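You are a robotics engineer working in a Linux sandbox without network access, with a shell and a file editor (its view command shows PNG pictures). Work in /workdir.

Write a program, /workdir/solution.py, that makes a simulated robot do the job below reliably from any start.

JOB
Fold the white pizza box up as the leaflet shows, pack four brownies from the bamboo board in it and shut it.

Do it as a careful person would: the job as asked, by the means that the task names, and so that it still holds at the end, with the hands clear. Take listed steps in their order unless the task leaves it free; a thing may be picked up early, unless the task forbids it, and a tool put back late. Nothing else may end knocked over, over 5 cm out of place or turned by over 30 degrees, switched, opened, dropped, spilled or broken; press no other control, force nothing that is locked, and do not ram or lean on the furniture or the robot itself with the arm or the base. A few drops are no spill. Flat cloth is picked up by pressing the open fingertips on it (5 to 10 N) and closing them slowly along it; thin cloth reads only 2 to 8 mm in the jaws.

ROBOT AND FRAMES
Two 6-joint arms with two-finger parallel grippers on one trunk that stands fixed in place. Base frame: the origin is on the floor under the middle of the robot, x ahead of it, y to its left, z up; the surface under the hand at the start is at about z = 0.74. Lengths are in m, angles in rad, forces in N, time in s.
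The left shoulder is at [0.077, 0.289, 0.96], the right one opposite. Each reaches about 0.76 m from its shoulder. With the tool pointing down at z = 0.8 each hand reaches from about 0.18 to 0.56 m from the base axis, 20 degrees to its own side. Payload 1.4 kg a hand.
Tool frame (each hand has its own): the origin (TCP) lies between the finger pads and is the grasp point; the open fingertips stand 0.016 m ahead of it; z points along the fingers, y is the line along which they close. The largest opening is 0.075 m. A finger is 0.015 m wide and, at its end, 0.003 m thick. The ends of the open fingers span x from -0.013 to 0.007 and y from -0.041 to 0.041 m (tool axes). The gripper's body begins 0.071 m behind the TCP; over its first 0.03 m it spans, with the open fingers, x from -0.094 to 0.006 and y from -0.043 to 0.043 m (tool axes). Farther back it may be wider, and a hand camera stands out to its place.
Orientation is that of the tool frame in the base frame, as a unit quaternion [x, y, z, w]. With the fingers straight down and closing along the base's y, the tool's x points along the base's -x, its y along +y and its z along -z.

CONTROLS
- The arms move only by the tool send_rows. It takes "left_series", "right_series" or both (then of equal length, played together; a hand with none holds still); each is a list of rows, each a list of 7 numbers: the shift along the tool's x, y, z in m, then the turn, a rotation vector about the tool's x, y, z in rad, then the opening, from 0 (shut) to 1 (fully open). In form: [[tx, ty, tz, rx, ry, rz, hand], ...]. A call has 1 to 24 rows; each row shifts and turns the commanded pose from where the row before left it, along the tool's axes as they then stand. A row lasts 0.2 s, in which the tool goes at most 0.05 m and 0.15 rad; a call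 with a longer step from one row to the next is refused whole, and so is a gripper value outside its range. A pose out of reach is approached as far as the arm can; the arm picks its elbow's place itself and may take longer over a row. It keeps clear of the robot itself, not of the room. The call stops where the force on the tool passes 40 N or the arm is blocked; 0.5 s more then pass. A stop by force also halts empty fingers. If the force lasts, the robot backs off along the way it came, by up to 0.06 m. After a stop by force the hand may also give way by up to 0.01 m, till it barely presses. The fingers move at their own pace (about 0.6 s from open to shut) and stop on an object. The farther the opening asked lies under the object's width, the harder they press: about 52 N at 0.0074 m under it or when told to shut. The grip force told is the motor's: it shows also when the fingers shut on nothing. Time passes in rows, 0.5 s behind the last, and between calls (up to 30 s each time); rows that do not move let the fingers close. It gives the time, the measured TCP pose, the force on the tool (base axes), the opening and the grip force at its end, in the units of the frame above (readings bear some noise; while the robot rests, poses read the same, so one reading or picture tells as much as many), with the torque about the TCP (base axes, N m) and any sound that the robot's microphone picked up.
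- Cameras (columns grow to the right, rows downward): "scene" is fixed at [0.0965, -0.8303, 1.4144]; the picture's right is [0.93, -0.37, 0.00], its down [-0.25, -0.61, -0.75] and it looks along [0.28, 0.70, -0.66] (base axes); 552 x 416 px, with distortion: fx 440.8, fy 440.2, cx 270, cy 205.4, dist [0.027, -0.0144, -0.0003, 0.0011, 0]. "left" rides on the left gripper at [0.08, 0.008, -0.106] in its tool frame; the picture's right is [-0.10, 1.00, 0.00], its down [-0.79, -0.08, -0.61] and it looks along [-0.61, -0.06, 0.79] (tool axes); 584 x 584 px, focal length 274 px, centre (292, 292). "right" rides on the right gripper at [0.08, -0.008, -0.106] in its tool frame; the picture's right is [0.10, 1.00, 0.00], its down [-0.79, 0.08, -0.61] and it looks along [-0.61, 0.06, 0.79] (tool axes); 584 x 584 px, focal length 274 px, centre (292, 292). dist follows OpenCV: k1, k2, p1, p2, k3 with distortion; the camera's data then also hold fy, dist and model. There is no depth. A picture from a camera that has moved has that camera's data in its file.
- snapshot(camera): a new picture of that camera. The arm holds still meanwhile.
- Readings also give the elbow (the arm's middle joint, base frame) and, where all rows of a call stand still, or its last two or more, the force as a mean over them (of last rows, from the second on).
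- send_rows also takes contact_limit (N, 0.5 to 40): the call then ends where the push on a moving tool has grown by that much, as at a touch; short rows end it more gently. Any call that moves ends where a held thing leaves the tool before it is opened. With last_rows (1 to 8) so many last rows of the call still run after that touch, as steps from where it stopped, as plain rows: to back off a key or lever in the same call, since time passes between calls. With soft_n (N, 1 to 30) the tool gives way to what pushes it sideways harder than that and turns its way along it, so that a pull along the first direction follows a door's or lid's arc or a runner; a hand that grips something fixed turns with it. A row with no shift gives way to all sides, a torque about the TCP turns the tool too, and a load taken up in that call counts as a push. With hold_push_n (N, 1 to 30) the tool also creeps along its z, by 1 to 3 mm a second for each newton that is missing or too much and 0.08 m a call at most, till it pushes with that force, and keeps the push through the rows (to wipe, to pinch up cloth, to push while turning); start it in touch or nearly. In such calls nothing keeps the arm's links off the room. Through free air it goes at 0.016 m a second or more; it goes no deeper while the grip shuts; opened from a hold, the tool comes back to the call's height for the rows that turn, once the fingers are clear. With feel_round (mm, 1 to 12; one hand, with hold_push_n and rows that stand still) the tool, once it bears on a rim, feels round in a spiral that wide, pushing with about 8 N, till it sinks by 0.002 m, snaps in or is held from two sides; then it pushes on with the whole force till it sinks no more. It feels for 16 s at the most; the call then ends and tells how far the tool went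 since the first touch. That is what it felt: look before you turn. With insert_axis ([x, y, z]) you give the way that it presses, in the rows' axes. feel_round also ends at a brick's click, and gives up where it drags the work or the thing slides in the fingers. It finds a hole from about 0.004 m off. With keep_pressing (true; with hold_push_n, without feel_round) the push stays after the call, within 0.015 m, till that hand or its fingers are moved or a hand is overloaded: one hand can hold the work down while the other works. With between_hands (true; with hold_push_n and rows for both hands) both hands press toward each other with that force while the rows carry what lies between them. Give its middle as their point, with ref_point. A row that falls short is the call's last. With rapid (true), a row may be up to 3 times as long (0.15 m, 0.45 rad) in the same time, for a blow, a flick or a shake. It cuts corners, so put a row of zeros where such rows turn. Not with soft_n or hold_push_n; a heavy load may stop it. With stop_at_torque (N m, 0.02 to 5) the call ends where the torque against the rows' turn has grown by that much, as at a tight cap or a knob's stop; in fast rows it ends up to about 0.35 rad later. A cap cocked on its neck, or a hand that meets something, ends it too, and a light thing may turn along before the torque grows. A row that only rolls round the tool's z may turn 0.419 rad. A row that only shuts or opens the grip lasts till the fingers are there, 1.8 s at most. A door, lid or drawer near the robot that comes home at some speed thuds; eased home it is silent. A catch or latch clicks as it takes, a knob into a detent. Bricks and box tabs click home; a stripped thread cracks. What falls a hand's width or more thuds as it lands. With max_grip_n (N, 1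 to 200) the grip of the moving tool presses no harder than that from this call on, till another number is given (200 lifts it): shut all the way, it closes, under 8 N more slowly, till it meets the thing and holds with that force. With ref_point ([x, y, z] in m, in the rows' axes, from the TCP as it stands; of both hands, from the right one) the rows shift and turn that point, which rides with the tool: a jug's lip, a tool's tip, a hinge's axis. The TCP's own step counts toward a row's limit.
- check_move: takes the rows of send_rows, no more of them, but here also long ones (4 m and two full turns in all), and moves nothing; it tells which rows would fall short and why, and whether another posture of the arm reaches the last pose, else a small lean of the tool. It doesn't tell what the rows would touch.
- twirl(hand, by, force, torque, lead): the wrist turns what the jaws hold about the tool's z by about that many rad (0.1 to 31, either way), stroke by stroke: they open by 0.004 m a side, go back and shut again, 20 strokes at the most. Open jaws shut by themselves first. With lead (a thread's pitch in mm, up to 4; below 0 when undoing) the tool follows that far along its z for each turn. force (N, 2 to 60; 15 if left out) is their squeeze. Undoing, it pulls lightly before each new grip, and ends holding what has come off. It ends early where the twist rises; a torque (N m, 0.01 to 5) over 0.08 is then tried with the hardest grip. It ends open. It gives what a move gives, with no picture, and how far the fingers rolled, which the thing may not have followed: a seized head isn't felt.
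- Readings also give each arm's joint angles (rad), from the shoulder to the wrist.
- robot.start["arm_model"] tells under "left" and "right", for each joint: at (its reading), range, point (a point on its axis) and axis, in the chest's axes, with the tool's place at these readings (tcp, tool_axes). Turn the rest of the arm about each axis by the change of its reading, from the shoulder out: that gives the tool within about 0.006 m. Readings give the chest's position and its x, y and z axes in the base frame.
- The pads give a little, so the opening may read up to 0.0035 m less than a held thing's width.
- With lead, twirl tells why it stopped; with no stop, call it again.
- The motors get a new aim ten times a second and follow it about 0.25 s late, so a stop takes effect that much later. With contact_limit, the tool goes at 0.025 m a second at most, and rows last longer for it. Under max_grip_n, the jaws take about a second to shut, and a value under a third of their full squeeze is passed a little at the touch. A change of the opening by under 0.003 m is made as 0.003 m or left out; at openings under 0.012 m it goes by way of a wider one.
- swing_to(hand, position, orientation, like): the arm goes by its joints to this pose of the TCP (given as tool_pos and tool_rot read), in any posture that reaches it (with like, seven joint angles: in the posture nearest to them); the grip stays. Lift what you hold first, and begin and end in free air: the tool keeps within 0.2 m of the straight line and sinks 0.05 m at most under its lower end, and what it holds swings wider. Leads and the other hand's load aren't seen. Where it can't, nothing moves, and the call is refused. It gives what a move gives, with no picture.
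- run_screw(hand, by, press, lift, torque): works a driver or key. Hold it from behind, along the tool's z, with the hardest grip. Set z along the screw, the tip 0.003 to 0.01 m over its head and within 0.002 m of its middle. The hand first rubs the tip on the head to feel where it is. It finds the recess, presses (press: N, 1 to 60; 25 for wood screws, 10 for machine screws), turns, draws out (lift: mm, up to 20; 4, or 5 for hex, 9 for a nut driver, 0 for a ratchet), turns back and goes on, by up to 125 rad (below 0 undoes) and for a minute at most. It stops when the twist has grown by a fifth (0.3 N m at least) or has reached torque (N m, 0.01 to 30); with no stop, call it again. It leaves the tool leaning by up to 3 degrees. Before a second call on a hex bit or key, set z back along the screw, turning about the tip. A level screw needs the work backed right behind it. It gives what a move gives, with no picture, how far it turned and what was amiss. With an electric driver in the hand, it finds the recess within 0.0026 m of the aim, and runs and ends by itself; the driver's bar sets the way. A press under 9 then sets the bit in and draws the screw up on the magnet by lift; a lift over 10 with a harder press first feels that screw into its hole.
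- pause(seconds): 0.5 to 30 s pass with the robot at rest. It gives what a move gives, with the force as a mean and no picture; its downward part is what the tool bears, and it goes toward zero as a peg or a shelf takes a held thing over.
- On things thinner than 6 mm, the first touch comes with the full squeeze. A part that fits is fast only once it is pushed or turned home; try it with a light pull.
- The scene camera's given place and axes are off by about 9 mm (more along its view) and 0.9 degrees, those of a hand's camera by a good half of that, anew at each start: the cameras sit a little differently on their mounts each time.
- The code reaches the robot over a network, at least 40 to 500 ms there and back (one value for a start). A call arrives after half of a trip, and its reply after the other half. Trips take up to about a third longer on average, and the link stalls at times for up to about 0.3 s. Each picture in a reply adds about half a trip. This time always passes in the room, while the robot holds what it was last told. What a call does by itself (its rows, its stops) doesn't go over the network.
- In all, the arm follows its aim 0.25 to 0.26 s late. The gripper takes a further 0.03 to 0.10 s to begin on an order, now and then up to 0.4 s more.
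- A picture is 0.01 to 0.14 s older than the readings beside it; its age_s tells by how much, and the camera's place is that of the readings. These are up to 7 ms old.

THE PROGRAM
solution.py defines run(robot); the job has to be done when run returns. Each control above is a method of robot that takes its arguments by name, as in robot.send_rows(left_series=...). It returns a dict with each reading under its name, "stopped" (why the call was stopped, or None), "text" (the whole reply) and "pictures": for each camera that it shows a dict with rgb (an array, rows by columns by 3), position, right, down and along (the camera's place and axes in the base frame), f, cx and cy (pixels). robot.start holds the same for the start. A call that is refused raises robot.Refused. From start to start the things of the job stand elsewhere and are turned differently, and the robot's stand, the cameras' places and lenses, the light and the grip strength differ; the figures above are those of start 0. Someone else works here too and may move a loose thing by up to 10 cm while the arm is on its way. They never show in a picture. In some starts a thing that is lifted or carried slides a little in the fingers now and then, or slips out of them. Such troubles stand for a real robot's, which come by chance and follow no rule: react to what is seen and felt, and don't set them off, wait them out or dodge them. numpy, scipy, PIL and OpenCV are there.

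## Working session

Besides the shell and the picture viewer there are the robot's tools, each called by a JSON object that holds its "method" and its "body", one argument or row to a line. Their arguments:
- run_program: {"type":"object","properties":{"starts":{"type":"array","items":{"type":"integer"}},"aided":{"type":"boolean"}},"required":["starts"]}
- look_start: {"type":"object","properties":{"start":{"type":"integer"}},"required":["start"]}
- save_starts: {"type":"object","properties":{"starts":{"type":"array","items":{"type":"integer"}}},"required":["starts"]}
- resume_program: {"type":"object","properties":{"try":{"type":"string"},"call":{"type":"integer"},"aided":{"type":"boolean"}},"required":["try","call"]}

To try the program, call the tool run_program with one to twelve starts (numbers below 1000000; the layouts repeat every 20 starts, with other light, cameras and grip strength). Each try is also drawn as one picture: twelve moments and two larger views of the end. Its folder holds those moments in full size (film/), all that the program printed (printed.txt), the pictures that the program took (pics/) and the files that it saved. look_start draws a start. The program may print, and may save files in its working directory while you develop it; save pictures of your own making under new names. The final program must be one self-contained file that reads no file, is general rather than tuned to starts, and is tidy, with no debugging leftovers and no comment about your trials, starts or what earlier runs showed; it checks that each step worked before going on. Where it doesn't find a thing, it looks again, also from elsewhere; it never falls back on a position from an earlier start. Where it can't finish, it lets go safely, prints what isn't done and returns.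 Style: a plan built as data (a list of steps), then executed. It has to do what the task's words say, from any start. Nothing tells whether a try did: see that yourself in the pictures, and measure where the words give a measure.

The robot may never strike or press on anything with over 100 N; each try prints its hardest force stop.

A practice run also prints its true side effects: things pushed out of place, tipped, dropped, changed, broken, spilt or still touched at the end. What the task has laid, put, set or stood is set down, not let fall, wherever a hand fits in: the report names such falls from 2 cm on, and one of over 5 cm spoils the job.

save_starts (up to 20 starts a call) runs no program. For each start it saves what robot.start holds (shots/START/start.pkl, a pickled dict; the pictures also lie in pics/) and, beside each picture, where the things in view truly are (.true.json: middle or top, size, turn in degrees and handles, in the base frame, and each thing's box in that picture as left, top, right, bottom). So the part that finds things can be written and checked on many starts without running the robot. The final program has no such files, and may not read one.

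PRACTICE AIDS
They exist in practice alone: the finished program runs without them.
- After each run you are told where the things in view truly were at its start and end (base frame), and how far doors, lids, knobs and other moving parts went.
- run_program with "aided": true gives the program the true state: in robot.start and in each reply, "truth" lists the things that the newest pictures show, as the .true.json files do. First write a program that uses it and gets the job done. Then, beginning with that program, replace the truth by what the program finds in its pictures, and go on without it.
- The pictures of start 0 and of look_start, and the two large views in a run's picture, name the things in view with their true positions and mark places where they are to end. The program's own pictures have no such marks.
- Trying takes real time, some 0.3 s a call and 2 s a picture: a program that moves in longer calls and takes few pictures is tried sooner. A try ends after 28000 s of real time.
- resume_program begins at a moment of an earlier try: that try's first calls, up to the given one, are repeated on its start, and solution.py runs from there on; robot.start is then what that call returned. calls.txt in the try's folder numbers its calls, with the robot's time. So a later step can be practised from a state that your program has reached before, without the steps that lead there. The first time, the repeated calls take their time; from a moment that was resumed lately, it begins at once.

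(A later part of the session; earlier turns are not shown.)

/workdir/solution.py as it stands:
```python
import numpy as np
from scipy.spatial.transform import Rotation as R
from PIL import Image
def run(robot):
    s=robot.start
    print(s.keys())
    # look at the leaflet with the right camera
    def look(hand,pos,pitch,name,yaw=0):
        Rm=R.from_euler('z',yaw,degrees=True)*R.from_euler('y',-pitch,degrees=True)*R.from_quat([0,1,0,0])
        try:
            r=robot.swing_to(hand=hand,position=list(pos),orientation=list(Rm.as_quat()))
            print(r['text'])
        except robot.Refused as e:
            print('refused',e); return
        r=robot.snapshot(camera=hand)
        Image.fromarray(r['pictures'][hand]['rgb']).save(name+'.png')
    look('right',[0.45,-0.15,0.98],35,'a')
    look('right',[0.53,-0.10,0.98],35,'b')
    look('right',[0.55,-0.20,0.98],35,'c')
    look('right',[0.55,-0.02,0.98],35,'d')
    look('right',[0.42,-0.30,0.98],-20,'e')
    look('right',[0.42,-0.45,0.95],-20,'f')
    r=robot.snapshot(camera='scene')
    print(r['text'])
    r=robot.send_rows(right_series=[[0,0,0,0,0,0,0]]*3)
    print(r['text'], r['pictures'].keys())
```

```bash
cd /workdir; ls -R runs/002_start0; cat runs/002_start0/calls.txt; head -20 runs/002_start0/printed.txt; python3 -c "
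from PIL import Image
import glob
W=Image.new('RGB',(584*2,584*2))
for i,n in enumerate('abcd'):
    f=glob.glob(f'runs/002_start0/**/{n}.png',recursive=True)[0]
    W.paste(Image.open(f).rotate(180),((i%2)*584,(i//2)*584))
W.resize((1752,1752),Image.LANCZOS).save('tmp/leaf.png')
"
```

```text
runs/002_start0:
a.png
b.png
c.png
calls.txt
d.png
film
film.png
pics
printed.txt
solution.py

runs/002_start0/film:
00_0s.png
01_0s.png
02_6s.png
03_6s.png
04_6s.png
05_6s.png
06_6s.png
07_6s.png
08_6s.png
09_6s.png
10_8s.png
11_8s.png

runs/002_start0/pics:
000_left.json
000_left.png
000_right.json
000_right.png
000_scene.json
000_scene.png
002_right.json
002_right.png
004_right.json
004_right.png
006_right.json
006_right.png
009_right.json
009_right.png
012_scene.json
012_scene.png
1 1.0 s swing_to
2 1.1 s snapshot
3 2.6 s swing_to
4 2.7 s snapshot
5 3.9 s swing_to
6 4.0 s snapshot
7 5.8 s swing_to
8 5.8 s snapshot
9 6.4 s snapshot
10 8.1 s send_rows
dict_keys(['stopped', 'text', 'time', 'left_tool_pos', 'left_tool_rot', 'left_ft_force', 'left_torque', 'left_width', 'left_grip_force', 'left_joint angles', 'left_elbow', 'right_tool_pos', 'right_tool_rot', 'right_ft_force', 'right_torque', 'right_width', 'right_grip_force', 'right_joint angles', 'right_elbow', 'chest position', 'chest axes', 'truth', 'pictures', 'arm_model'])
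time: 1.0
left_tool_pos: [0.3132, 0.1155, 0.9531]
left_tool_rot: [0.002, 1.0, -0.003, 0.0]
left_ft_force: [-0.2, 0.7, -1.2]
left_torque: [-0.01, -0.04, 0.02]
left_width: 0.0749
left_grip_force: 0.0
left_joint angles: [0.555, 0.298, 0.0, 1.588, 1.253, 1.567, 0.552]
left_elbow: [0.1432, 0.249, 1.2119]
right_tool_pos: [0.4498, -0.1491, 0.9793]
right_tool_rot: [0.001, 0.954, 0.001, 0.298]
right_ft_force: [-2.1, -0.5, -0.7]
right_torque: [0.03, 0.03, 0.01]
right_width: 0.0749
right_grip_force: 0.0
right_joint angles: [0.426, 0.201, 0.0, 1.669, 0.709, 1.806, 0.36]
right_elbow: [0.1262, -0.27, 1.219]
chest position: [-0.0, -0.0, 0.9599]
chest axes: [[1.0, 0.0, 0.0], [0.0, 1.0, 0.0], [0.0, 0.0, 1.0]]
```

View /workdir/tmp/leaf.png

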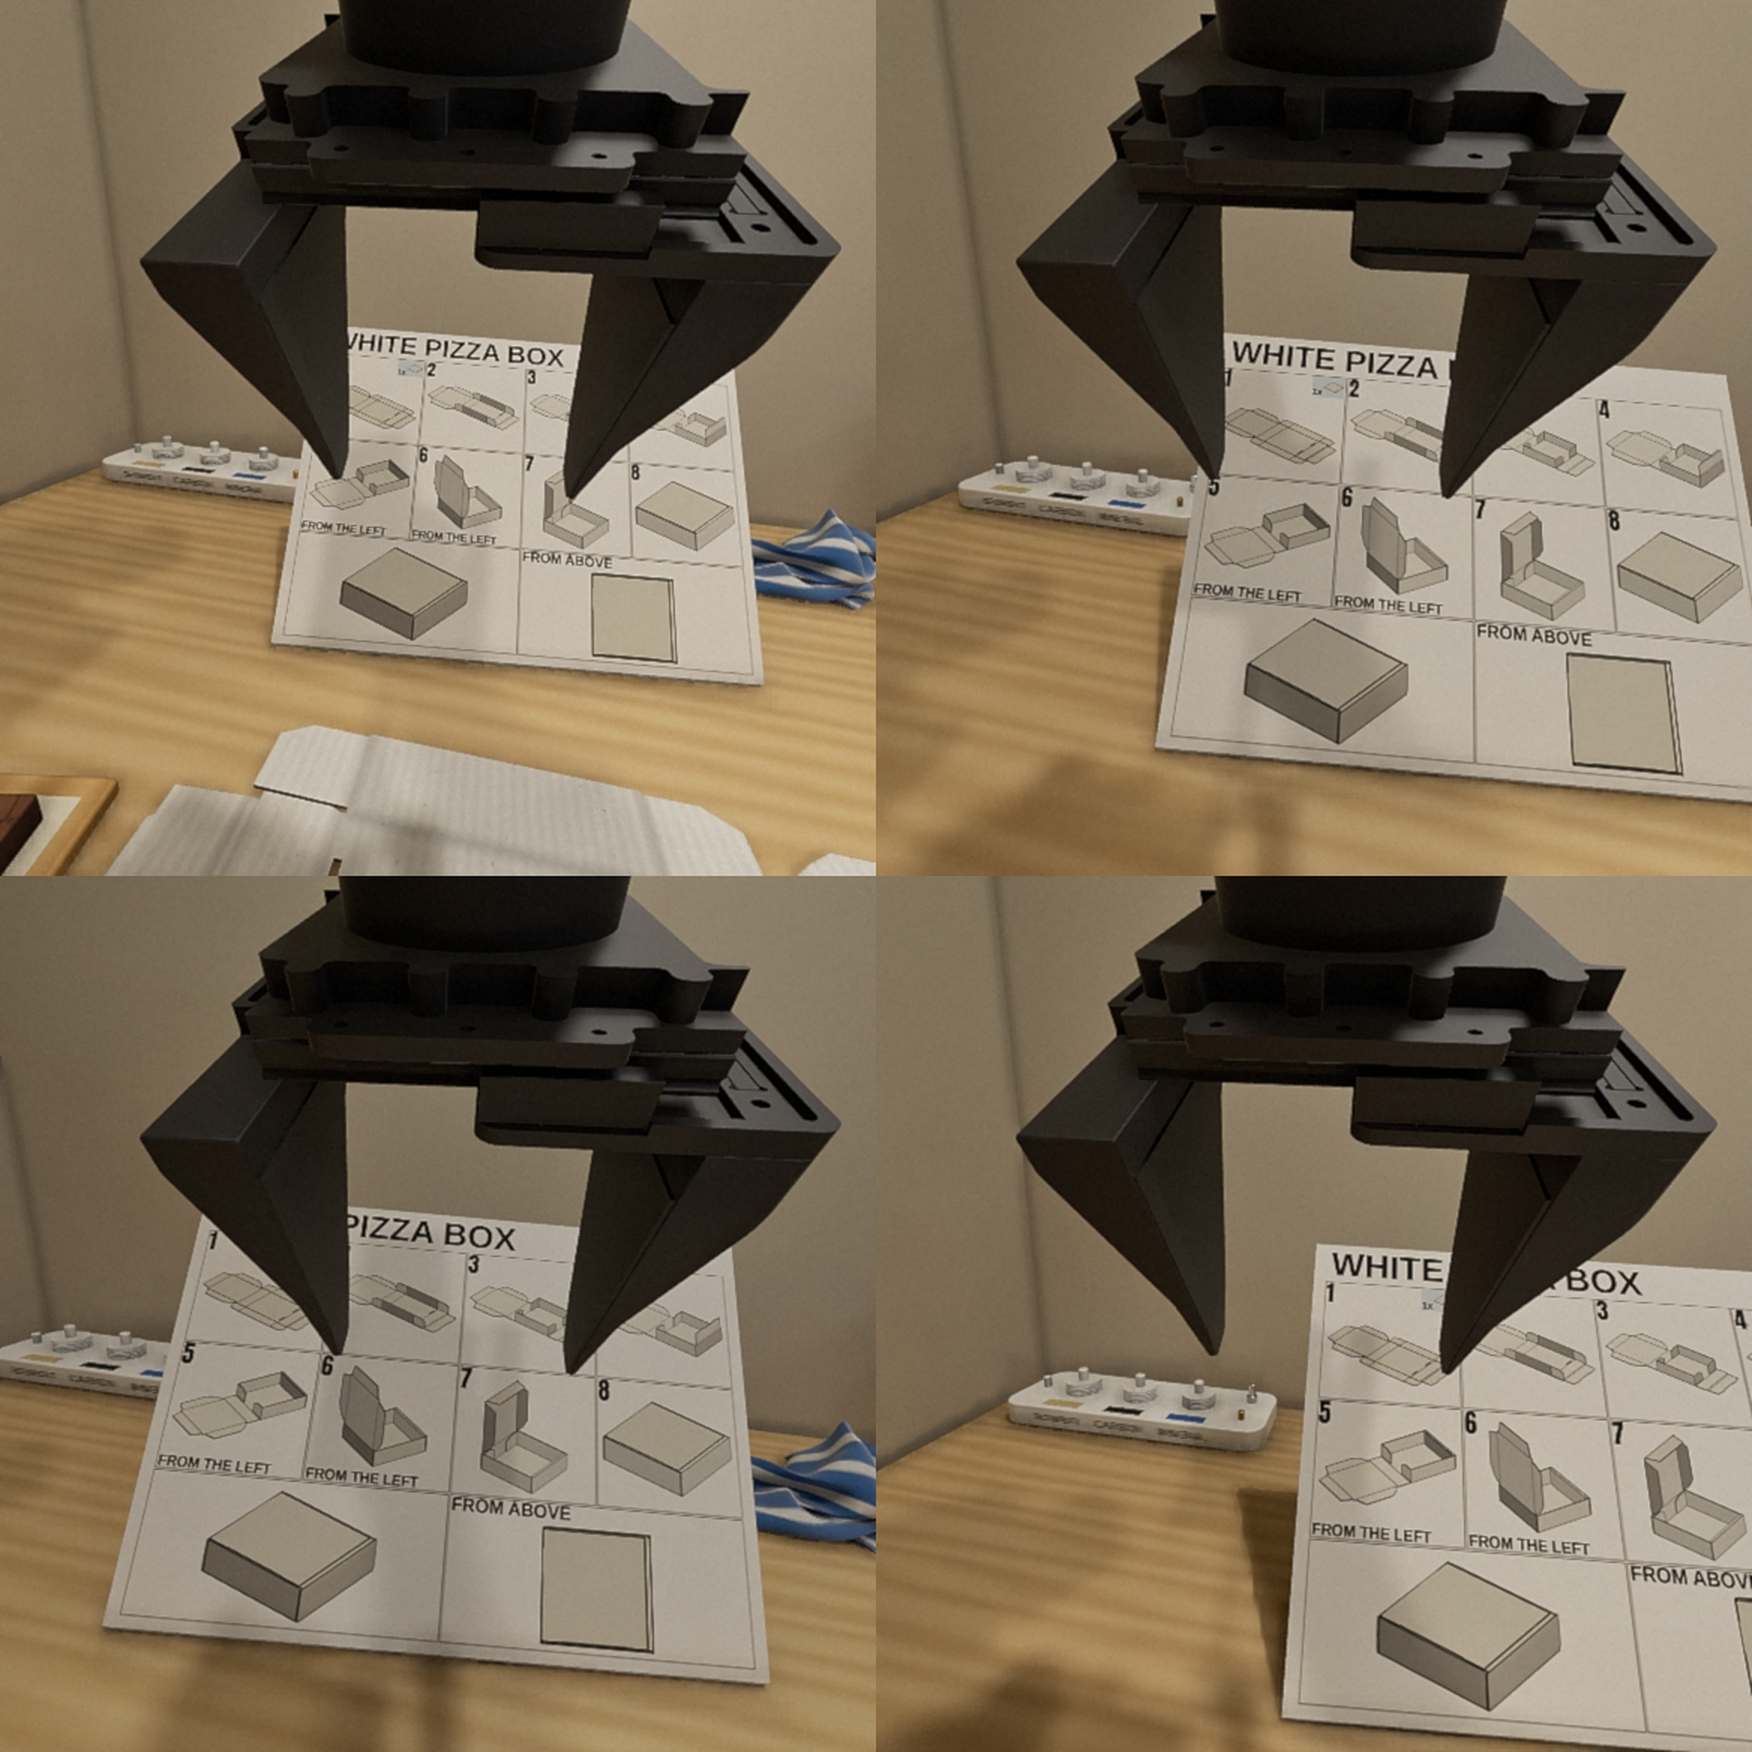

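```bash
cd /workdir; python3 -c "
from PIL import Image
a=Image.open('runs/002_start0/b.png').rotate(180).crop((200,230,584,440)).resize((1920,1050),Image.BICUBIC).save('tmp/leaf2.png')
"
python3 -c "
import json, pickle, numpy as np
for i in range(11,20):
    th={}
    br=[]
    for c in ['scene','left','right']:
        t=json.load(open(f'shots/{i}/pics/000_{c}.true.json'))['things']
        for x in t:
            if x['name']=='brownie':
                if x['centre'] not in [b['centre'] for b in br]: br.append(x)
            else: th[x['name']]=x
    b=th['white pizza box']; bb=th.get('bamboo board',{})
    print(i,b['centre'],b['size'],b['yaw'],'| board',bb.get('centre'),bb.get('yaw'),len(br),br[0]['size'],[x['yaw'] for x in br], th.get('pizza box leaflet',{}).get('centre'), th.get('pizza box leaflet',{}).get('size'))
# geometry in the box frame
acc={}
for i in range(20):
    th={}
    for c in ['scene','left','right']:
        for x in json.load(open(f'shots/{i}/pics/000_{c}.true.json'))['things']: th[x['name']]=x
    b=th['white pizza box']
    a=np.array(th['white pizza box left side']['pivot'])-np.array(th['white pizza box right side']['pivot'])
    yaw=np.arctan2(a[1],a[0]); Rm=np.array([[np.cos(yaw),np.sin(yaw),0],[-np.sin(yaw),np.cos(yaw),0],[0,0,1]])
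    o=(np.array(th['white pizza box left side']['pivot'])+np.array(th['white pizza box right side']['pivot']))/2; o[2]=0.74
    for n,x in th.items():
        if n.startswith('white'):
            for k in ['centre','pivot','top','handles']:
                if k in x: acc.setdefault((n,k),[]).append(Rm@(np.array(x[k]).reshape(-1)[:3]-o))
for k,v in sorted(acc.items()): print(k,len(v),np.round(np.mean(v,0)*1000,1))
"
```

```text
11 [0.388, -0.208, 0.741] [0.173, 0.183, 0.003] -176.0 | board None None 4 [0.05, 0.05, 0.02] [-89.0, -87.0, -80.0, -82.0] None None
12 [0.403, -0.195, 0.741] [0.173, 0.183, 0.003] -173.0 | board [0.368, 0.133, 0.746] -94.0 4 [0.05, 0.05, 0.02] [-97.0, -99.0, -92.0, -90.0] None None
13 [0.401, -0.188, 0.741] [0.173, 0.183, 0.003] -175.0 | board [0.38, 0.127, 0.746] -91.0 4 [0.05, 0.05, 0.02] [-96.0, -94.0, -89.0, -87.0] None None
14 [0.381, -0.18, 0.741] [0.173, 0.183, 0.003] -174.0 | board [0.394, 0.115, 0.746] -87.0 4 [0.05, 0.05, 0.02] [-83.0, -90.0, -85.0, -92.0] None None
15 [0.387, -0.203, 0.741] [0.173, 0.183, 0.003] 179.0 | board [0.39, 0.134, 0.746] -81.0 4 [0.05, 0.05, 0.02] [-86.0, -84.0, -77.0, -79.0] None None
16 [0.379, -0.194, 0.741] [0.173, 0.183, 0.003] 174.0 | board [0.382, 0.125, 0.746] -92.0 4 [0.05, 0.05, 0.02] [-95.0, -90.0, -97.0, -88.0] None None
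17 [0.388, -0.186, 0.741] [0.173, 0.183, 0.003] 160.0 | board [0.381, 0.131, 0.746] -88.0 4 [0.05, 0.05, 0.02] [-84.0, -86.0, -93.0, -91.0] None None
18 [0.387, -0.205, 0.741] [0.173, 0.183, 0.003] 176.0 | board [0.383, 0.111, 0.746] -95.0 4 [0.05, 0.05, 0.02] [-98.0, -100.0, -91.0, -93.0] None None
19 [0.376, -0.186, 0.741] [0.173, 0.183, 0.003] 171.0 | board [0.374, 0.133, 0.746] -101.0 4 [0.05, 0.05, 0.02] [-97.0, -99.0, -104.0, -106.0] None None
('white pizza box', 'centre') 20 [0.  0.1 1. ]
('white pizza box back wall', 'centre') 20 [-1.000e-01 -1.158e+02  1.000e+00]
('white pizza box back wall', 'pivot') 20 [ -0.  -91.6   1. ]
('white pizza box front wall', 'centre') 20 [ -0.  115.7   1. ]
('white pizza box front wall', 'pivot') 20 [ 0.1 91.5  1. ]
('white pizza box inner wall', 'centre') 20 [ -0.  170.1   1. ]
('white pizza box inner wall', 'handles') 20 [  0.2 185.6   1. ]
('white pizza box inner wall', 'pivot') 20 [1.000e-01 1.464e+02 1.000e+00]
('white pizza box inside', 'top') 20 [-0.1 -1.7  3. ]
('white pizza box left back ear', 'centre') 1 [ 110.  -115.3    1. ]
('white pizza box left back ear', 'handles') 1 [ 100.2 -136.6    1. ]
('white pizza box left back ear', 'pivot') 1 [111.2 -88.3   1. ]
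('white pizza box left front ear', 'centre') 19 [110.6 117.4   1. ]
('white pizza box left front ear', 'handles') 19 [100.9 140.1   1. ]
('white pizza box left front ear', 'pivot') 19 [111.3  88.1   1. ]
('white pizza box left side', 'centre') 20 [110.8  -0.    1. ]
('white pizza box left side', 'pivot') 20 [86.5  0.   1. ]
('white pizza box right back ear', 'centre') 20 [-110.5 -115.2    1. ]
('white pizza box right back ear', 'handles') 20 [-106.3 -135.6    1. ]
('white pizza box right back ear', 'pivot') 20 [-111.2  -88.1    1. ]
('white pizza box right front ear', 'centre') 20 [-110.5  117.5    1. ]
('white pizza box right front ear', 'handles') 20 [-106.2  140.2    1. ]
('white pizza box right front ear', 'pivot') 20 [-111.2   88.3    1. ]
('white pizza box right lid wing', 'centre') 1 [-100.1 -230.3    1. ]
('white pizza box right lid wing', 'handles') 1 [-113.4 -240.5    1. ]
('white pizza box right lid wing', 'pivot') 1 [ -81.2 -226.7    1. ]
('white pizza box right side', 'centre') 20 [-110.7   -0.     1. ]
('white pizza box right side', 'pivot') 20 [-86.5   0.    1. ]
('white pizza box wall top', 'centre') 20 [  0.2 143.2   1. ]
('white pizza box wall top', 'pivot') 20 [ -0.  139.6   1. ]
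```

View /workdir/tmp/leaf2.png

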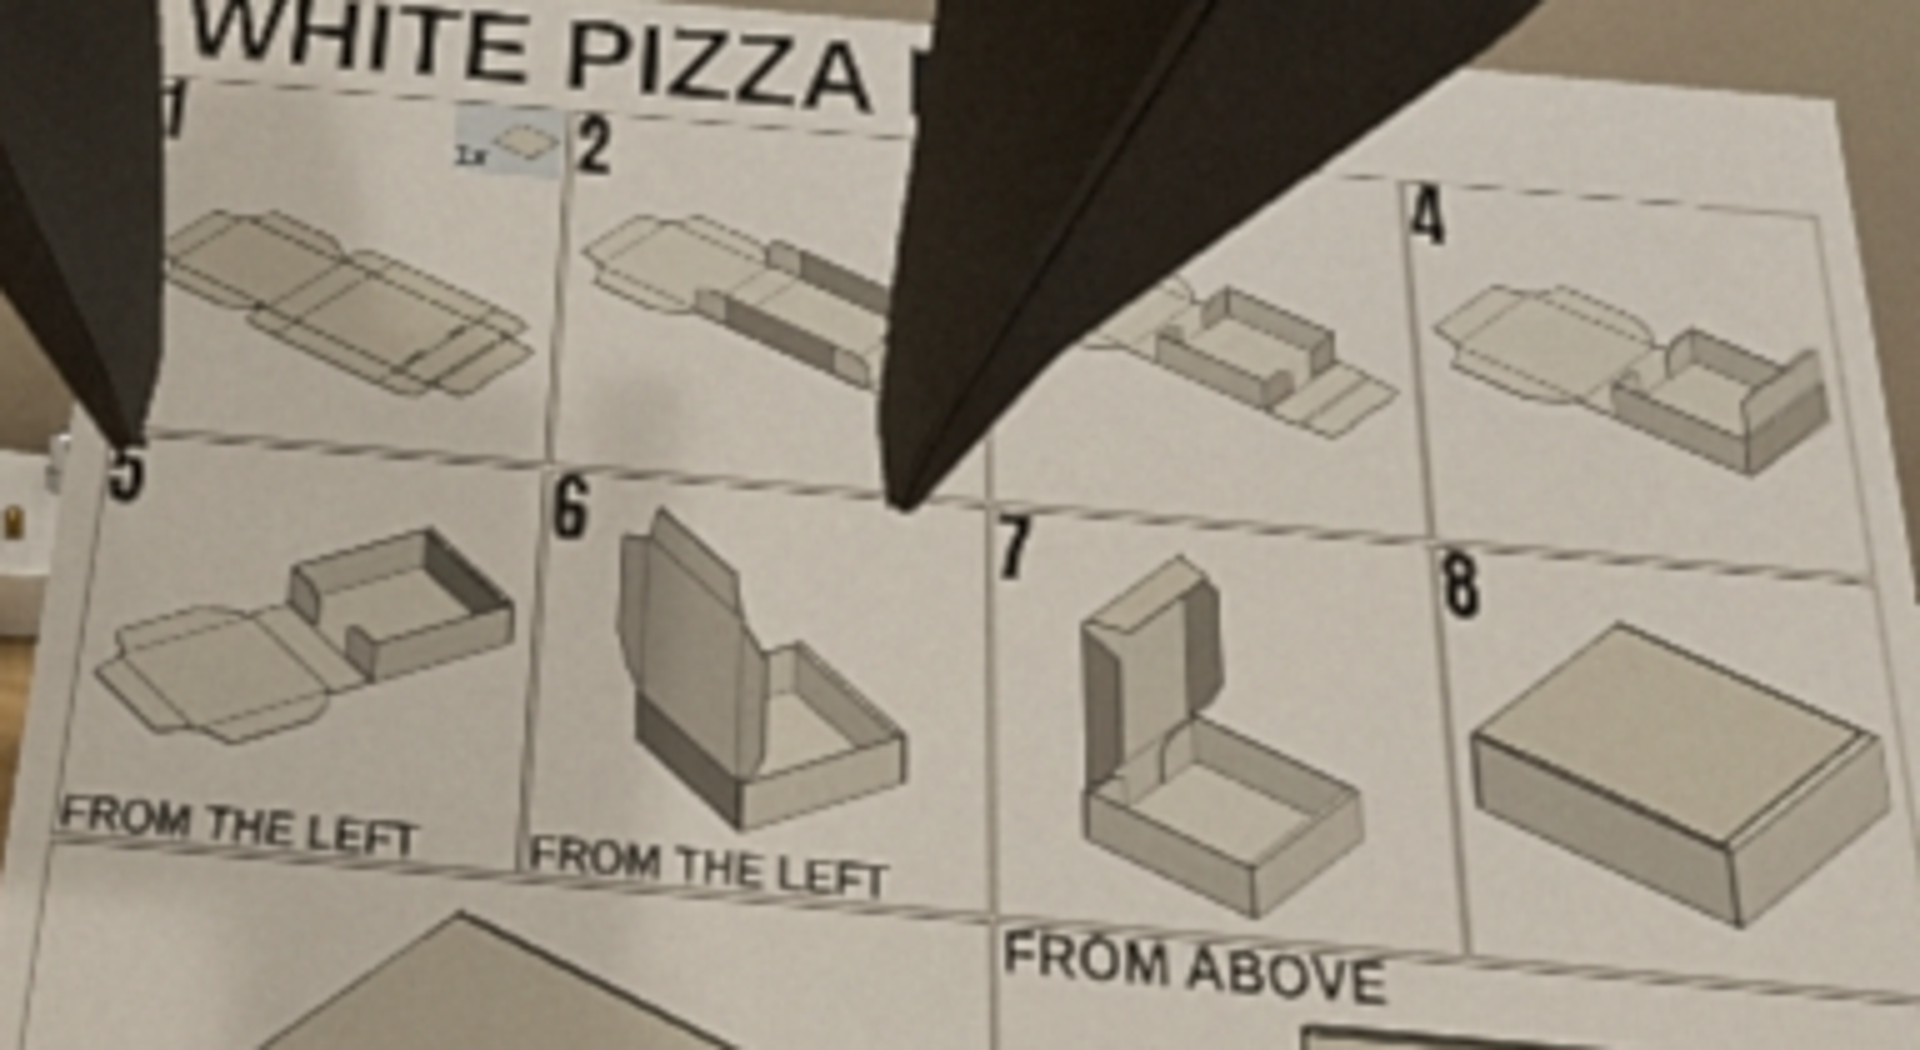

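```bash
mkdir -p /workdir/dev; cd /workdir; cat > dev/base0.py <<'EOF'
import numpy as np, pickle, cv2
from scipy.spatial.transform import Rotation as Rot
from PIL import Image
np.set_printoptions(precision=4, suppress=True, linewidth=200)
A=np.array
def rz(d): return Rot.from_euler('z',d,degrees=True).as_matrix()
def ry(d): return Rot.from_euler('y',d,degrees=True).as_matrix()
def rx(d): return Rot.from_euler('x',d,degrees=True).as_matrix()
DOWN=np.diag([-1.,1,-1])
def T(Rm,p):
    M=np.eye(4); M[:3,:3]=Rm; M[:3,3]=p; return M
def unit(v):
    v=A(v,float); return v/np.linalg.norm(v)
class Rig:
    def __init__(s,robot):
        s.r=robot; s.last=robot.start; s.log=[]; s.n=0
        s.cmd={h:s.pose(h) for h in ('left','right')}
        s.open={h:min(1,s.last[h+'_width']/0.075) for h in ('left','right')}
        s.truth={}; s.note(robot.start)
    def pose(s,h):
        return T(Rot.from_quat(s.last[h+'_tool_rot']).as_matrix(),s.last[h+'_tool_pos'])
    def note(s,r):
        for t in r.get('truth',[]) if isinstance(r.get('truth'),list) else r.get('truth',{}).get('things',[]):
            s.truth[t['name'].replace('white pizza box ','')]=t
    def hinges(s):
        b=s.truth.get('white pizza box',{})
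        return ' '.join(f"{k}={v['now']:.0f}" for k,v in s.truth.items() if 'now' in v and abs(v['now'])>0.4)+f" box {b.get('centre')} {b.get('yaw')} {b.get('tilt')}"
    def show(s,h,tag=''):
        P=s.pose(h); e=(P[:3,3]-s.cmd[h][:3,3])*1000
        a=np.degrees(Rot.from_matrix(P[:3,:3]@s.cmd[h][:3,:3].T).as_rotvec())
        print(f"[{s.n}] {tag} {h[0]} p={np.round(P[:3,3]*1000,1)} err={np.round(e,1)} rot={np.round(a,1)} F={s.last.get(h+'_mean force',s.last[h+'_ft_force'])} w={s.last[h+'_width']} {s.last['stopped'] or ''}", [l for l in s.last['text'].split('\n') if not l.startswith(('left_','right_','chest','time','left joints','right joints'))] or '')
    def swing(s,h,P,tag='swing'):
        s.last=s.r.swing_to(hand=h,position=list(map(float,P[:3,3])),orientation=list(map(float,Rot.from_matrix(P[:3,:3]).as_quat())))
        s.n+=1; s.cmd[h]=P.copy(); s.note(s.last); s.show(h,tag)
    def rows(s,h,poses,opening=None,step=0.03,turn=0.13):
        out=[]; cur=s.cmd[h]; o=s.open[h] if opening is None else opening
        for P in poses:
            d=P[:3,3]-cur[:3,3]; rv=Rot.from_matrix(cur[:3,:3].T@P[:3,:3]).as_rotvec()
            n=max(1,int(np.ceil(max(np.linalg.norm(d)/step,np.linalg.norm(rv)/turn)-1e-6)))
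            Rc=cur[:3,:3]
            for i in range(n):
                out.append([*map(float,Rc.T@d/n),*map(float,rv/n),float(o)]); Rc=Rc@Rot.from_rotvec(rv/n).as_matrix()
            cur=P
        return out
    def go(s,h,poses,opening=None,step=0.03,turn=0.13,tag='',**kw):
        if isinstance(poses,np.ndarray): poses=[poses]
        rows=s.rows(h,poses,opening,step,turn)
        if opening is not None: s.open[h]=opening
        s.cmd[h]=poses[-1].copy()
        for i in range(0,len(rows),24):
            s.last=s.r.send_rows(**{h+'_series':rows[i:i+24]},**kw); s.n+=1; s.note(s.last)
            if s.last['stopped']: break
        s.show(h,tag)
        if s.last['stopped']: s.cmd[h]=s.pose(h)
    def shift(s,h,d,**kw):
        P=s.cmd[h].copy(); P[:3,3]+=d; s.go(h,P,**kw)
    def snap(s,c,name=None):
        r=s.r.snapshot(camera=c); s.n+=1; s.note(r)
        p=r['pictures'][c]
        if name:
            pickle.dump(dict(pic=p,last={k:v for k,v in s.last.items() if k!='pictures'},truth=r.get('truth')),open(name+'.pkl','wb'))
        print(f'[{s.n}] snap {c} {name or ""}',s.hinges())
        return p
EOF
cat > dev/e1.py <<'EOF'
def run(robot):
    g=Rig(robot)
    print(type(robot.start['truth']))
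    g.go('right',g.cmd['right'],opening=0)
    g.go('left',g.cmd['left'],opening=0)
    g.go('right',T(DOWN,[0.42,-0.19,0.90])); g.snap('right','g0')
    g.go('right',T(DOWN,[0.42,-0.42,0.90])); g.snap('right','g1')
    g.go('right',T(DOWN,[0.40,-0.50,0.86])); g.snap('right','g2')
    g.go('right',T(DOWN,[0.42,-0.06,0.85])); g.snap('right','g3')
    g.go('right',T(ry(20)@DOWN,[0.42,-0.06,0.83])); g.snap('right','g4')
    g.go('right',T(ry(20)@DOWN,[0.42,-0.30,0.85])); g.snap('right','g5')
    g.go('right',T(ry(20)@DOWN,[0.42,-0.45,0.85])); g.snap('right','g6')
    # touch tests on the bare table
    g.go('right',T(DOWN,[0.25,-0.58,0.80]))
    g.go('right',T(DOWN,[0.25,-0.58,0.775]))
    for i in range(14):
        g.shift('right',[0,0,-0.003])
    r=robot.pause(seconds=2); g.last=r; g.show('right','pause')
    g.snap('scene','t0'); g.snap('right','t1')
    for i in range(8):
        g.shift('right',[0,0,0.003])
    g.go('right',T(DOWN,[0.25,-0.58,0.78]))
    g.shift('right',[0,0,-0.04],contact_limit=3,step=0.004)
    g.shift('right',[0,0,0])
    g.shift('right',[0,0,0.01])
    g.go('right',T(DOWN,[0.35,-0.3,0.95]))
    # look at the left gripper with the right camera
    g.go('left',T(DOWN,[0.40,0.06,0.90]),opening=1)
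    g.go('right',T(rz(90)@ry(-50)@DOWN,[0.40,-0.06,0.97])); g.snap('right','f0'); g.snap('scene','f0s')
    g.go('left',T(DOWN,[0.40,0.06,0.90]),opening=0); g.snap('right','f1')
    g.go('left',T(rz(-90)@DOWN,[0.40,0.06,0.90]),opening=0); g.snap('right','f2')
    g.go('left',T(rz(-90)@DOWN,[0.40,0.06,0.90]),opening=1); g.snap('right','f3')
EOF
cat dev/base0.py dev/e1.py > solution.py
```

```text
(no output)
```

{"method": "run_program", "body": {
  "starts": [0],
  "aided": true
}}

```text
start 0: the program ran to its end; ended at 60 s after 58 calls; force stops 2, the hardest at 42 N; side effects: none; picture: runs/003_start0/film.png
truly, at the start (base frame, m): white pizza box middle [0.397, -0.187, 0.741], turned 178.0 degrees; brownie middle [0.341, 0.063, 0.762], turned -86.0 degrees; white pizza box inside top [0.397, -0.188, 0.743], turned 178.0 degrees; brownie middle [0.426, 0.071, 0.762], turned -81.0 degrees; brownie middle [0.417, 0.157, 0.762], turned -88.0 degrees; brownie middle [0.333, 0.148, 0.762], turned -79.0 degrees; bamboo board middle [0.38, 0.11, 0.746], turned -83.0 degrees; white pizza box right side middle [0.286, -0.182, 0.741], turned to 0.0 degrees (shut 90.0, open 0.0); white pizza box front wall middle [0.402, -0.071, 0.741], turned to -0.0 degrees (shut 90.0, open 0.0); white pizza box right front ear middle [0.291, -0.065, 0.741], turned to -0.0 degrees (shut 90.0, open 0.0); white pizza box back wall middle [0.392, -0.302, 0.741], turned to -0.0 degrees (shut 90.0, open 0.0); white pizza box wall top middle [0.403, -0.044, 0.741], turned to -0.0 degrees (shut 90.0, open 0.0); white pizza box right back ear middle [0.282, -0.297, 0.741], turned to 0.0 degrees (shut 90.0, open 0.0); white pizza box left side middle [0.507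, -0.191, 0.741], turned to 0.0 degrees (shut 90.0, open 0.0); white pizza box inner wall middle [0.404, -0.017, 0.741], turned to 0.0 degrees (shut 90.0, open 0.0); white pizza box left front ear middle [0.512, -0.074, 0.741], turned to -0.0 degrees (shut 90.0, open 0.0)
truly, at the end (base frame, m): white pizza box middle [0.397, -0.187, 0.741], turned 178.0 degrees; brownie middle [0.341, 0.063, 0.762], turned -86.0 degrees; white pizza box inside top [0.397, -0.188, 0.743], turned 178.0 degrees; brownie middle [0.426, 0.071, 0.762], turned -81.0 degrees; brownie middle [0.417, 0.157, 0.762], turned -88.0 degrees; brownie middle [0.333, 0.148, 0.762], turned -79.0 degrees; bamboo board middle [0.38, 0.11, 0.746], turned -83.0 degrees; white pizza box inner wall middle [0.404, -0.017, 0.741], turned to 0.0 degrees (shut 90.0, open 0.0); white pizza box wall top middle [0.403, -0.044, 0.741], turned to -0.0 degrees (shut 90.0, open 0.0); white pizza box front wall middle [0.402, -0.071, 0.741], turned to -0.0 degrees (shut 90.0, open 0.0); white pizza box right front ear middle [0.291, -0.065, 0.741], turned to -0.0 degrees (shut 90.0, open 0.0); white pizza box left front ear middle [0.512, -0.074, 0.741], turned to -0.0 degrees (shut 90.0, open 0.0); white pizza box right side middle [0.286, -0.182, 0.741], turned to 0.0 degrees (shut 90.0, open 0.0); white pizza box left side middle [0.507, -0.191, 0.741], turned to 0.0 degrees (shut 90.0, open 0.0); white pizza box back wall middle [0.392, -0.302, 0.741], turned to -0.0 degrees (shut 90.0, open 0.0); white pizza box right back ear middle [0.282, -0.297, 0.741], turned to 0.0 degrees (shut 90.0, open 0.0)
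truly, parts that move: white pizza box right side turns from 90 (shut) to 0 (open) degrees: 0 at the start, 0 to 0 on the way, 0 at the end; white pizza box front wall turns from 90 (shut) to 0 (open) degrees: -0 at the start, -0 to -0 on the way, -0 at the end; white pizza box right front ear turns from 90 (shut) to 0 (open) degrees: -0 at the start, -0 to -0 on the way, -0 at the end; white pizza box back wall turns from 90 (shut) to 0 (open) degrees: -0 at the start, -0 to -0 on the way, -0 at the end; white pizza box wall top turns from 90 (shut) to 0 (open) degrees: -0 at the start, -0 to -0 on the way, -0 at the end; white pizza box right back ear turns from 90 (shut) to 0 (open) degrees: 0 at the start, 0 to 0 on the way, 0 at the end; white pizza box left side turns from 90 (shut) to 0 (open) degrees: 0 at the start, 0 to 0 on the way, 0 at the end; white pizza box inner wall turns from 90 (shut) to 0 (open) degrees: 0 at the start, 0 to 0 on the way, 0 at the end
  0.6 -0.1] F=[1.0, -1.8, -1.6] w=0.0  ['stops so far: 2, the hardest at 42 N']
[41]  r p=[ 250.4 -577.3  769.1] err=[-3.4  3.7 -7.8] rot=[ 0.9  0.6 -0.1] F=[0.3, -1.2, -1.8] w=0.0  ['stops so far: 2, the hardest at 42 N']
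[42]  r p=[ 250.2 -577.1  772.4] err=[-3.6  3.9 -7.5] rot=[ 1.   0.7 -0.1] F=[-0.4, -0.3, -0.5] w=0.0  ['stops so far: 2, the hardest at 42 N']
[43]  r p=[ 247.2 -576.6  773.9] err=[-2.8  3.4 -6.1] rot=[0.8 0.5 0.1] F=[-0.8, 2.2, 1.3] w=0.0  ['stops so far: 2, the hardest at 42 N']
[44]  r p=[ 247.  -576.4  757.1] err=[-3.   3.6 17.1] rot=[0.9 0.7 0.1] F=[0.8, 0.5, 0.7] w=0.0 stopped in row 7 (right hand): the force on the tool changed by as much as was asked; the commanded pose now lies on the row's line, as far along as the tool got ['stops so far: 2, the hardest at 42 N', "stopped in row 7 (right hand): the force on the tool changed by as much as was asked; the commanded pose now lies on the row's line, as far along as the tool got"]
[45]  r p=[ 247.  -576.4  757.1] err=[0. 0. 0.] rot=[0. 0. 0.] F=[0.69, -0.7, 1.0] w=0.0  ['stops so far: 2, the hardest at 42 N']
[46]  r p=[ 246.4 -575.8  766.5] err=[-0.6  0.6 -0.6] rot=[0. 0. 0.] F=[0.2, -0.3, -0.8] w=0.0  ['stops so far: 2, the hardest at 42 N']
[47]  r p=[ 352.1 -299.3  950.1] err=[2.1 0.7 0.1] rot=[0.5 0.  0. ] F=[-2.0, -0.4, -0.8] w=0.0  ['stops so far: 2, the hardest at 42 N']
[48]  l p=[398.9  60.8 901.8] err=[-1.1  0.8  1.8] rot=[-0.3 -0.2 -0.2] F=[-4.6, 2.4, 0.1] w=0.0746  ['stops so far: 2, the hardest at 42 N']
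[49]  r p=[400.4 -60.5 970.9] err=[ 0.4 -0.5  0.9] rot=[-0.2  0.1 -0.4] F=[-2.5, -1.3, -0.7] w=0.0  ['stops so far: 2, the hardest at 42 N']
[50] snap right f0  box [0.397, -0.187, 0.741] 178.0 0
[51] snap scene f0s  box [0.397, -0.187, 0.741] 178.0 0
[52]  l p=[398.8  60.3 901. ] err=[-1.2  0.3  1. ] rot=[ 0.   0.  -0.2] F=[0.76, -0.73, 0.54] w=0.0  ['stops so far: 2, the hardest at 42 N']
[53] snap right f1  box [0.397, -0.187, 0.741] 178.0 0
[54]  l p=[399.5  59.2 900.7] err=[-0.5 -0.8  0.7] rot=[ 0.  -0.2  9.2] F=[-3.3, 2.9, -0.6] w=0.0  ['left hand out of reach, approached as far as the arm can: row 13 (row 13: the arm would meet the other arm; short by 0.0 m and 0.122 rad)', 'stops so far: 2, the hardest at 42 N']
[55] snap right f2  box [0.397, -0.187, 0.741] 178.0 0
[56]  l p=[399.6  59.4 900.3] err=[-0.4 -0.6  0.3] rot=[0.  0.  9.2] F=[0.15, -0.19, 0.02] w=0.0749  ['stops so far: 2, the hardest at 42 N']
[57] snap right f3  box [0.397, -0.187, 0.741] 178.0 0
```

```bash
cd /workdir; head -42 runs/003_start0/printed.txt | cut -c1-330; python3 -c "
from PIL import Image
import pickle
W=Image.new('RGB',(584*3,584*2))
for i,n in enumerate(['g0','g3','g6','f0','f1','f3']):
    W.paste(Image.fromarray(pickle.load(open(f'runs/003_start0/{n}.pkl','rb'))['pic']['rgb']).rotate(180),((i%3)*584,(i//3)*584))
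W.save('tmp/a.png')
"
```

```text
<class 'list'>
[1]  r p=[ 354.1 -174.1  952.7] err=[-0.1  0.2  0. ] rot=[0. 0. 0.] F=[0.04, 0.19, 0.25] w=0.0  
[2]  l p=[313.1 115.3 953.1] err=[-0.2 -0.3  0.1] rot=[-0.  -0.  -0.1] F=[0.1, -0.01, -0.1] w=0.0  
[3]  r p=[ 417.1 -190.9  900.6] err=[-2.9 -0.9  0.6] rot=[0.1 0.1 0. ] F=[-2.8, -0.8, -0.3] w=0.0  
[4] snap right g0  box [0.397, -0.187, 0.741] 178.0 0
[5]  r p=[ 420.9 -421.7  902.4] err=[ 0.9 -1.7  2.4] rot=[-0.3  0.  -0.1] F=[-2.4, 2.0, -0.9] w=0.0  
[6] snap right g1  box [0.397, -0.187, 0.741] 178.0 0
[7]  r p=[ 398.6 -500.9  859.8] err=[-1.4 -0.9 -0.2] rot=[-0.3  0.2 -0.1] F=[-2.3, 1.1, 0.4] w=0.0  
[8] snap right g2  box [0.397, -0.187, 0.741] 178.0 0
[9]  r p=[419.  -58.6 848.8] err=[-1.   1.4 -1.2] rot=[0.3 0.  0.1] F=[-3.8, -2.8, 0.0] w=0.0  
[10] snap right g3  box [0.397, -0.187, 0.741] 178.0 0
[11]  r p=[418.4 -60.4 835.3] err=[-1.6 -0.4  5.3] rot=[-0.2 -6.6  0. ] F=[0.7, -0.2, 1.3] w=0.0  ['right hand out of reach, approached as far as the arm can: row 3 (row 3: joint 4 at its end (1 is at the shoulder); short by 0.006 m and 0.105 rad)']
[12] snap right g4  box [0.397, -0.187, 0.741] 178.0 0
[13]  r p=[ 417.2 -299.   854.7] err=[-2.8  1.   4.7] rot=[ 0.  -6.6  0. ] F=[2.3, 1.1, -0.1] w=0.0  
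[14] snap right g5  box [0.397, -0.187, 0.741] 178.0 0
[15]  r p=[ 415.1 -449.9  855.6] err=[-4.9  0.1  5.6] rot=[ 0.  -6.6  0. ] F=[-4.3, 1.5, 0.9] w=0.0  
[16] snap right g6  box [0.397, -0.187, 0.741] 178.0 0
[17]  r p=[ 253.  -580.   788.3] err=[  3.    0.  -11.7] rot=[-0.1 -6.2 -0.5] F=[-1.0, 1.4, 0.1] w=0.0  
[18]  r p=[ 255.1 -580.3  764.5] err=[  5.1  -0.3 -10.5] rot=[-0.1 -6.1 -0.2] F=[-0.7, 0.9, 1.4] w=0.0  
[19]  r p=[ 255.2 -580.6  760.1] err=[  5.2  -0.6 -11.9] rot=[-0.1 -6.1 -0.2] F=[-0.1, 0.8, 0.0] w=0.0  
[20]  r p=[ 255.8 -580.3  757.6] err=[  5.8  -0.3 -11.4] rot=[-0.1 -6.1 -0.2] F=[-0.6, 1.2, 0.9] w=0.0  
[21]  r p=[ 255.1 -580.6  756.5] err=[ 5.1 -0.6 -9.5] rot=[ 0.  -6.  -0.2] F=[-1.0, 2.6, 9.0] w=0.0  
[22]  r p=[ 255.1 -580.3  756. ] err=[ 5.1 -0.3 -7. ] rot=[-0.1 -5.5 -0.3] F=[0.0, 2.1, 15.4] w=0.0  
[23]  r p=[ 254.  -580.7  755.2] err=[ 4.  -0.7 -4.8] rot=[ 0.  -5.3 -0.3] F=[0.6, 1.5, 22.1] w=0.0  
[24]  r p=[ 253.8 -580.4  754.7] err=[ 3.8 -0.4 -2.3] rot=[-0.1 -5.3 -0.3] F=[0.5, 2.5, 28.0] w=0.0  
[25]  r p=[ 253.  -579.6  752.5] err=[ 3.   0.4 -1.5] rot=[ 0.2 -4.7 -0.5] F=[1.1, 3.3, 29.2] w=0.0  
[26]  r p=[ 251.7 -578.   750.7] err=[ 1.7  2.  -0.3] rot=[ 0.6 -4.2 -0.5] F=[0.0, 3.8, 34.5] w=0.0  
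[27]  r p=[ 253.6 -581.4  755.8] err=[ 3.6 -1.4  7.8] rot=[-0.3 -4.4 -0.6] F=[1.9, 1.6, 15.6] w=0.0 stopped in row 1 (right hand): the force on the tool passed its limit at 41 N (the readings are from after the stop); the commanded pose is now the measured one ['stops so far: 1, the hardest at 41 N', 'stopped in row 1 (right han
[28]  r p=[ 253.8 -581.3  755.1] err=[0.2 0.1 2.3] rot=[0.1 0.1 0. ] F=[0.9, 2.3, 23.1] w=0.0  ['stops so far: 1, the hardest at 41 N']
[29]  r p=[ 252.5 -579.5  753.2] err=[-1.1  1.9  3.4] rot=[0.5 0.6 0. ] F=[1.8, 3.0, 28.4] w=0.0  ['stops so far: 1, the hardest at 41 N']
[30]  r p=[ 251.1 -577.9  750.8] err=[-2.5  3.5  4. ] rot=[0.8 0.8 0. ] F=[1.8, 3.3, 29.3] w=0.0  ['stops so far: 1, the hardest at 41 N']
[31]  r p=[ 250.5 -577.5  750. ] err=[-3.1  3.9  6.2] rot=[0.8 1.  0. ] F=[2.2, 3.6, 34.5] w=0.0  ['stops so far: 1, the hardest at 41 N']
[32]  r p=[ 253.8 -581.   755.9] err=[ 0.2  0.4 15.1] rot=[-0.1  0.7 -0. ] F=[1.6, -0.1, 17.0] w=0.0 stopped in row 1 (right hand): the force on the tool passed its limit at 42 N (the readings are from after the stop); the commanded pose is now the measured one ['stops so far: 2, the hardest at 42 N', 'stopped in row 1 (right ha
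[32] pause r p=[ 253.9 -581.1  755.8] err=[ 0.1 -0.1 -0.1] rot=[0. 0. 0.] F=[2.19, 0.85, 16.83] w=0.0  ['stops so far: 2, the hardest at 42 N']
[33] snap scene t0  box [0.397, -0.187, 0.741] 178.0 0
[34] snap right t1  box [0.397, -0.187, 0.741] 178.0 0
[35]  r p=[ 253.9 -581.6  756.3] err=[ 0.1 -0.6 -2.6] rot=[0. 0. 0.] F=[4.4, -0.6, 11.5] w=0.0  ['stops so far: 2, the hardest at 42 N']
[36]  r p=[ 254.1 -581.4  756.8] err=[ 0.3 -0.4 -5.1] rot=[0. 0. 0.] F=[2.3, -1.9, 4.6] w=0.0  ['stops so far: 2, the hardest at 42 N']
[37]  r p=[ 251.3 -578.1  758.5] err=[-2.5  2.9 -6.4] rot=[0.7 0.5 0. ] F=[1.1, -1.6, -2.5] w=0.0  ['stops so far: 2, the hardest at 42 N']
[38]  r p=[ 251.1 -577.3  761.3] err=[-2.7  3.7 -6.6] rot=[0.9 0.6 0. ] F=[0.6, -0.6, -1.1] w=0.0  ['stops so far: 2, the hardest at 42 N']
[39]  r p=[ 250.7 -577.2  763.3] err=[-3.1  3.8 -7.6] rot=[1.  0.7 0. ] F=[0.3, 0.7, -1.1] w=0.0  ['stops so far: 2, the hardest at 42 N']
[40]  r p=[ 250.5 -577.7  767.4] err=[-3.3  3.3 -6.5] rot=[ 0.9  0.6 -0.1] F=[1.0, -1.8, -1.6] w=0.0  ['stops so far: 2, the hardest at 42 N']
```

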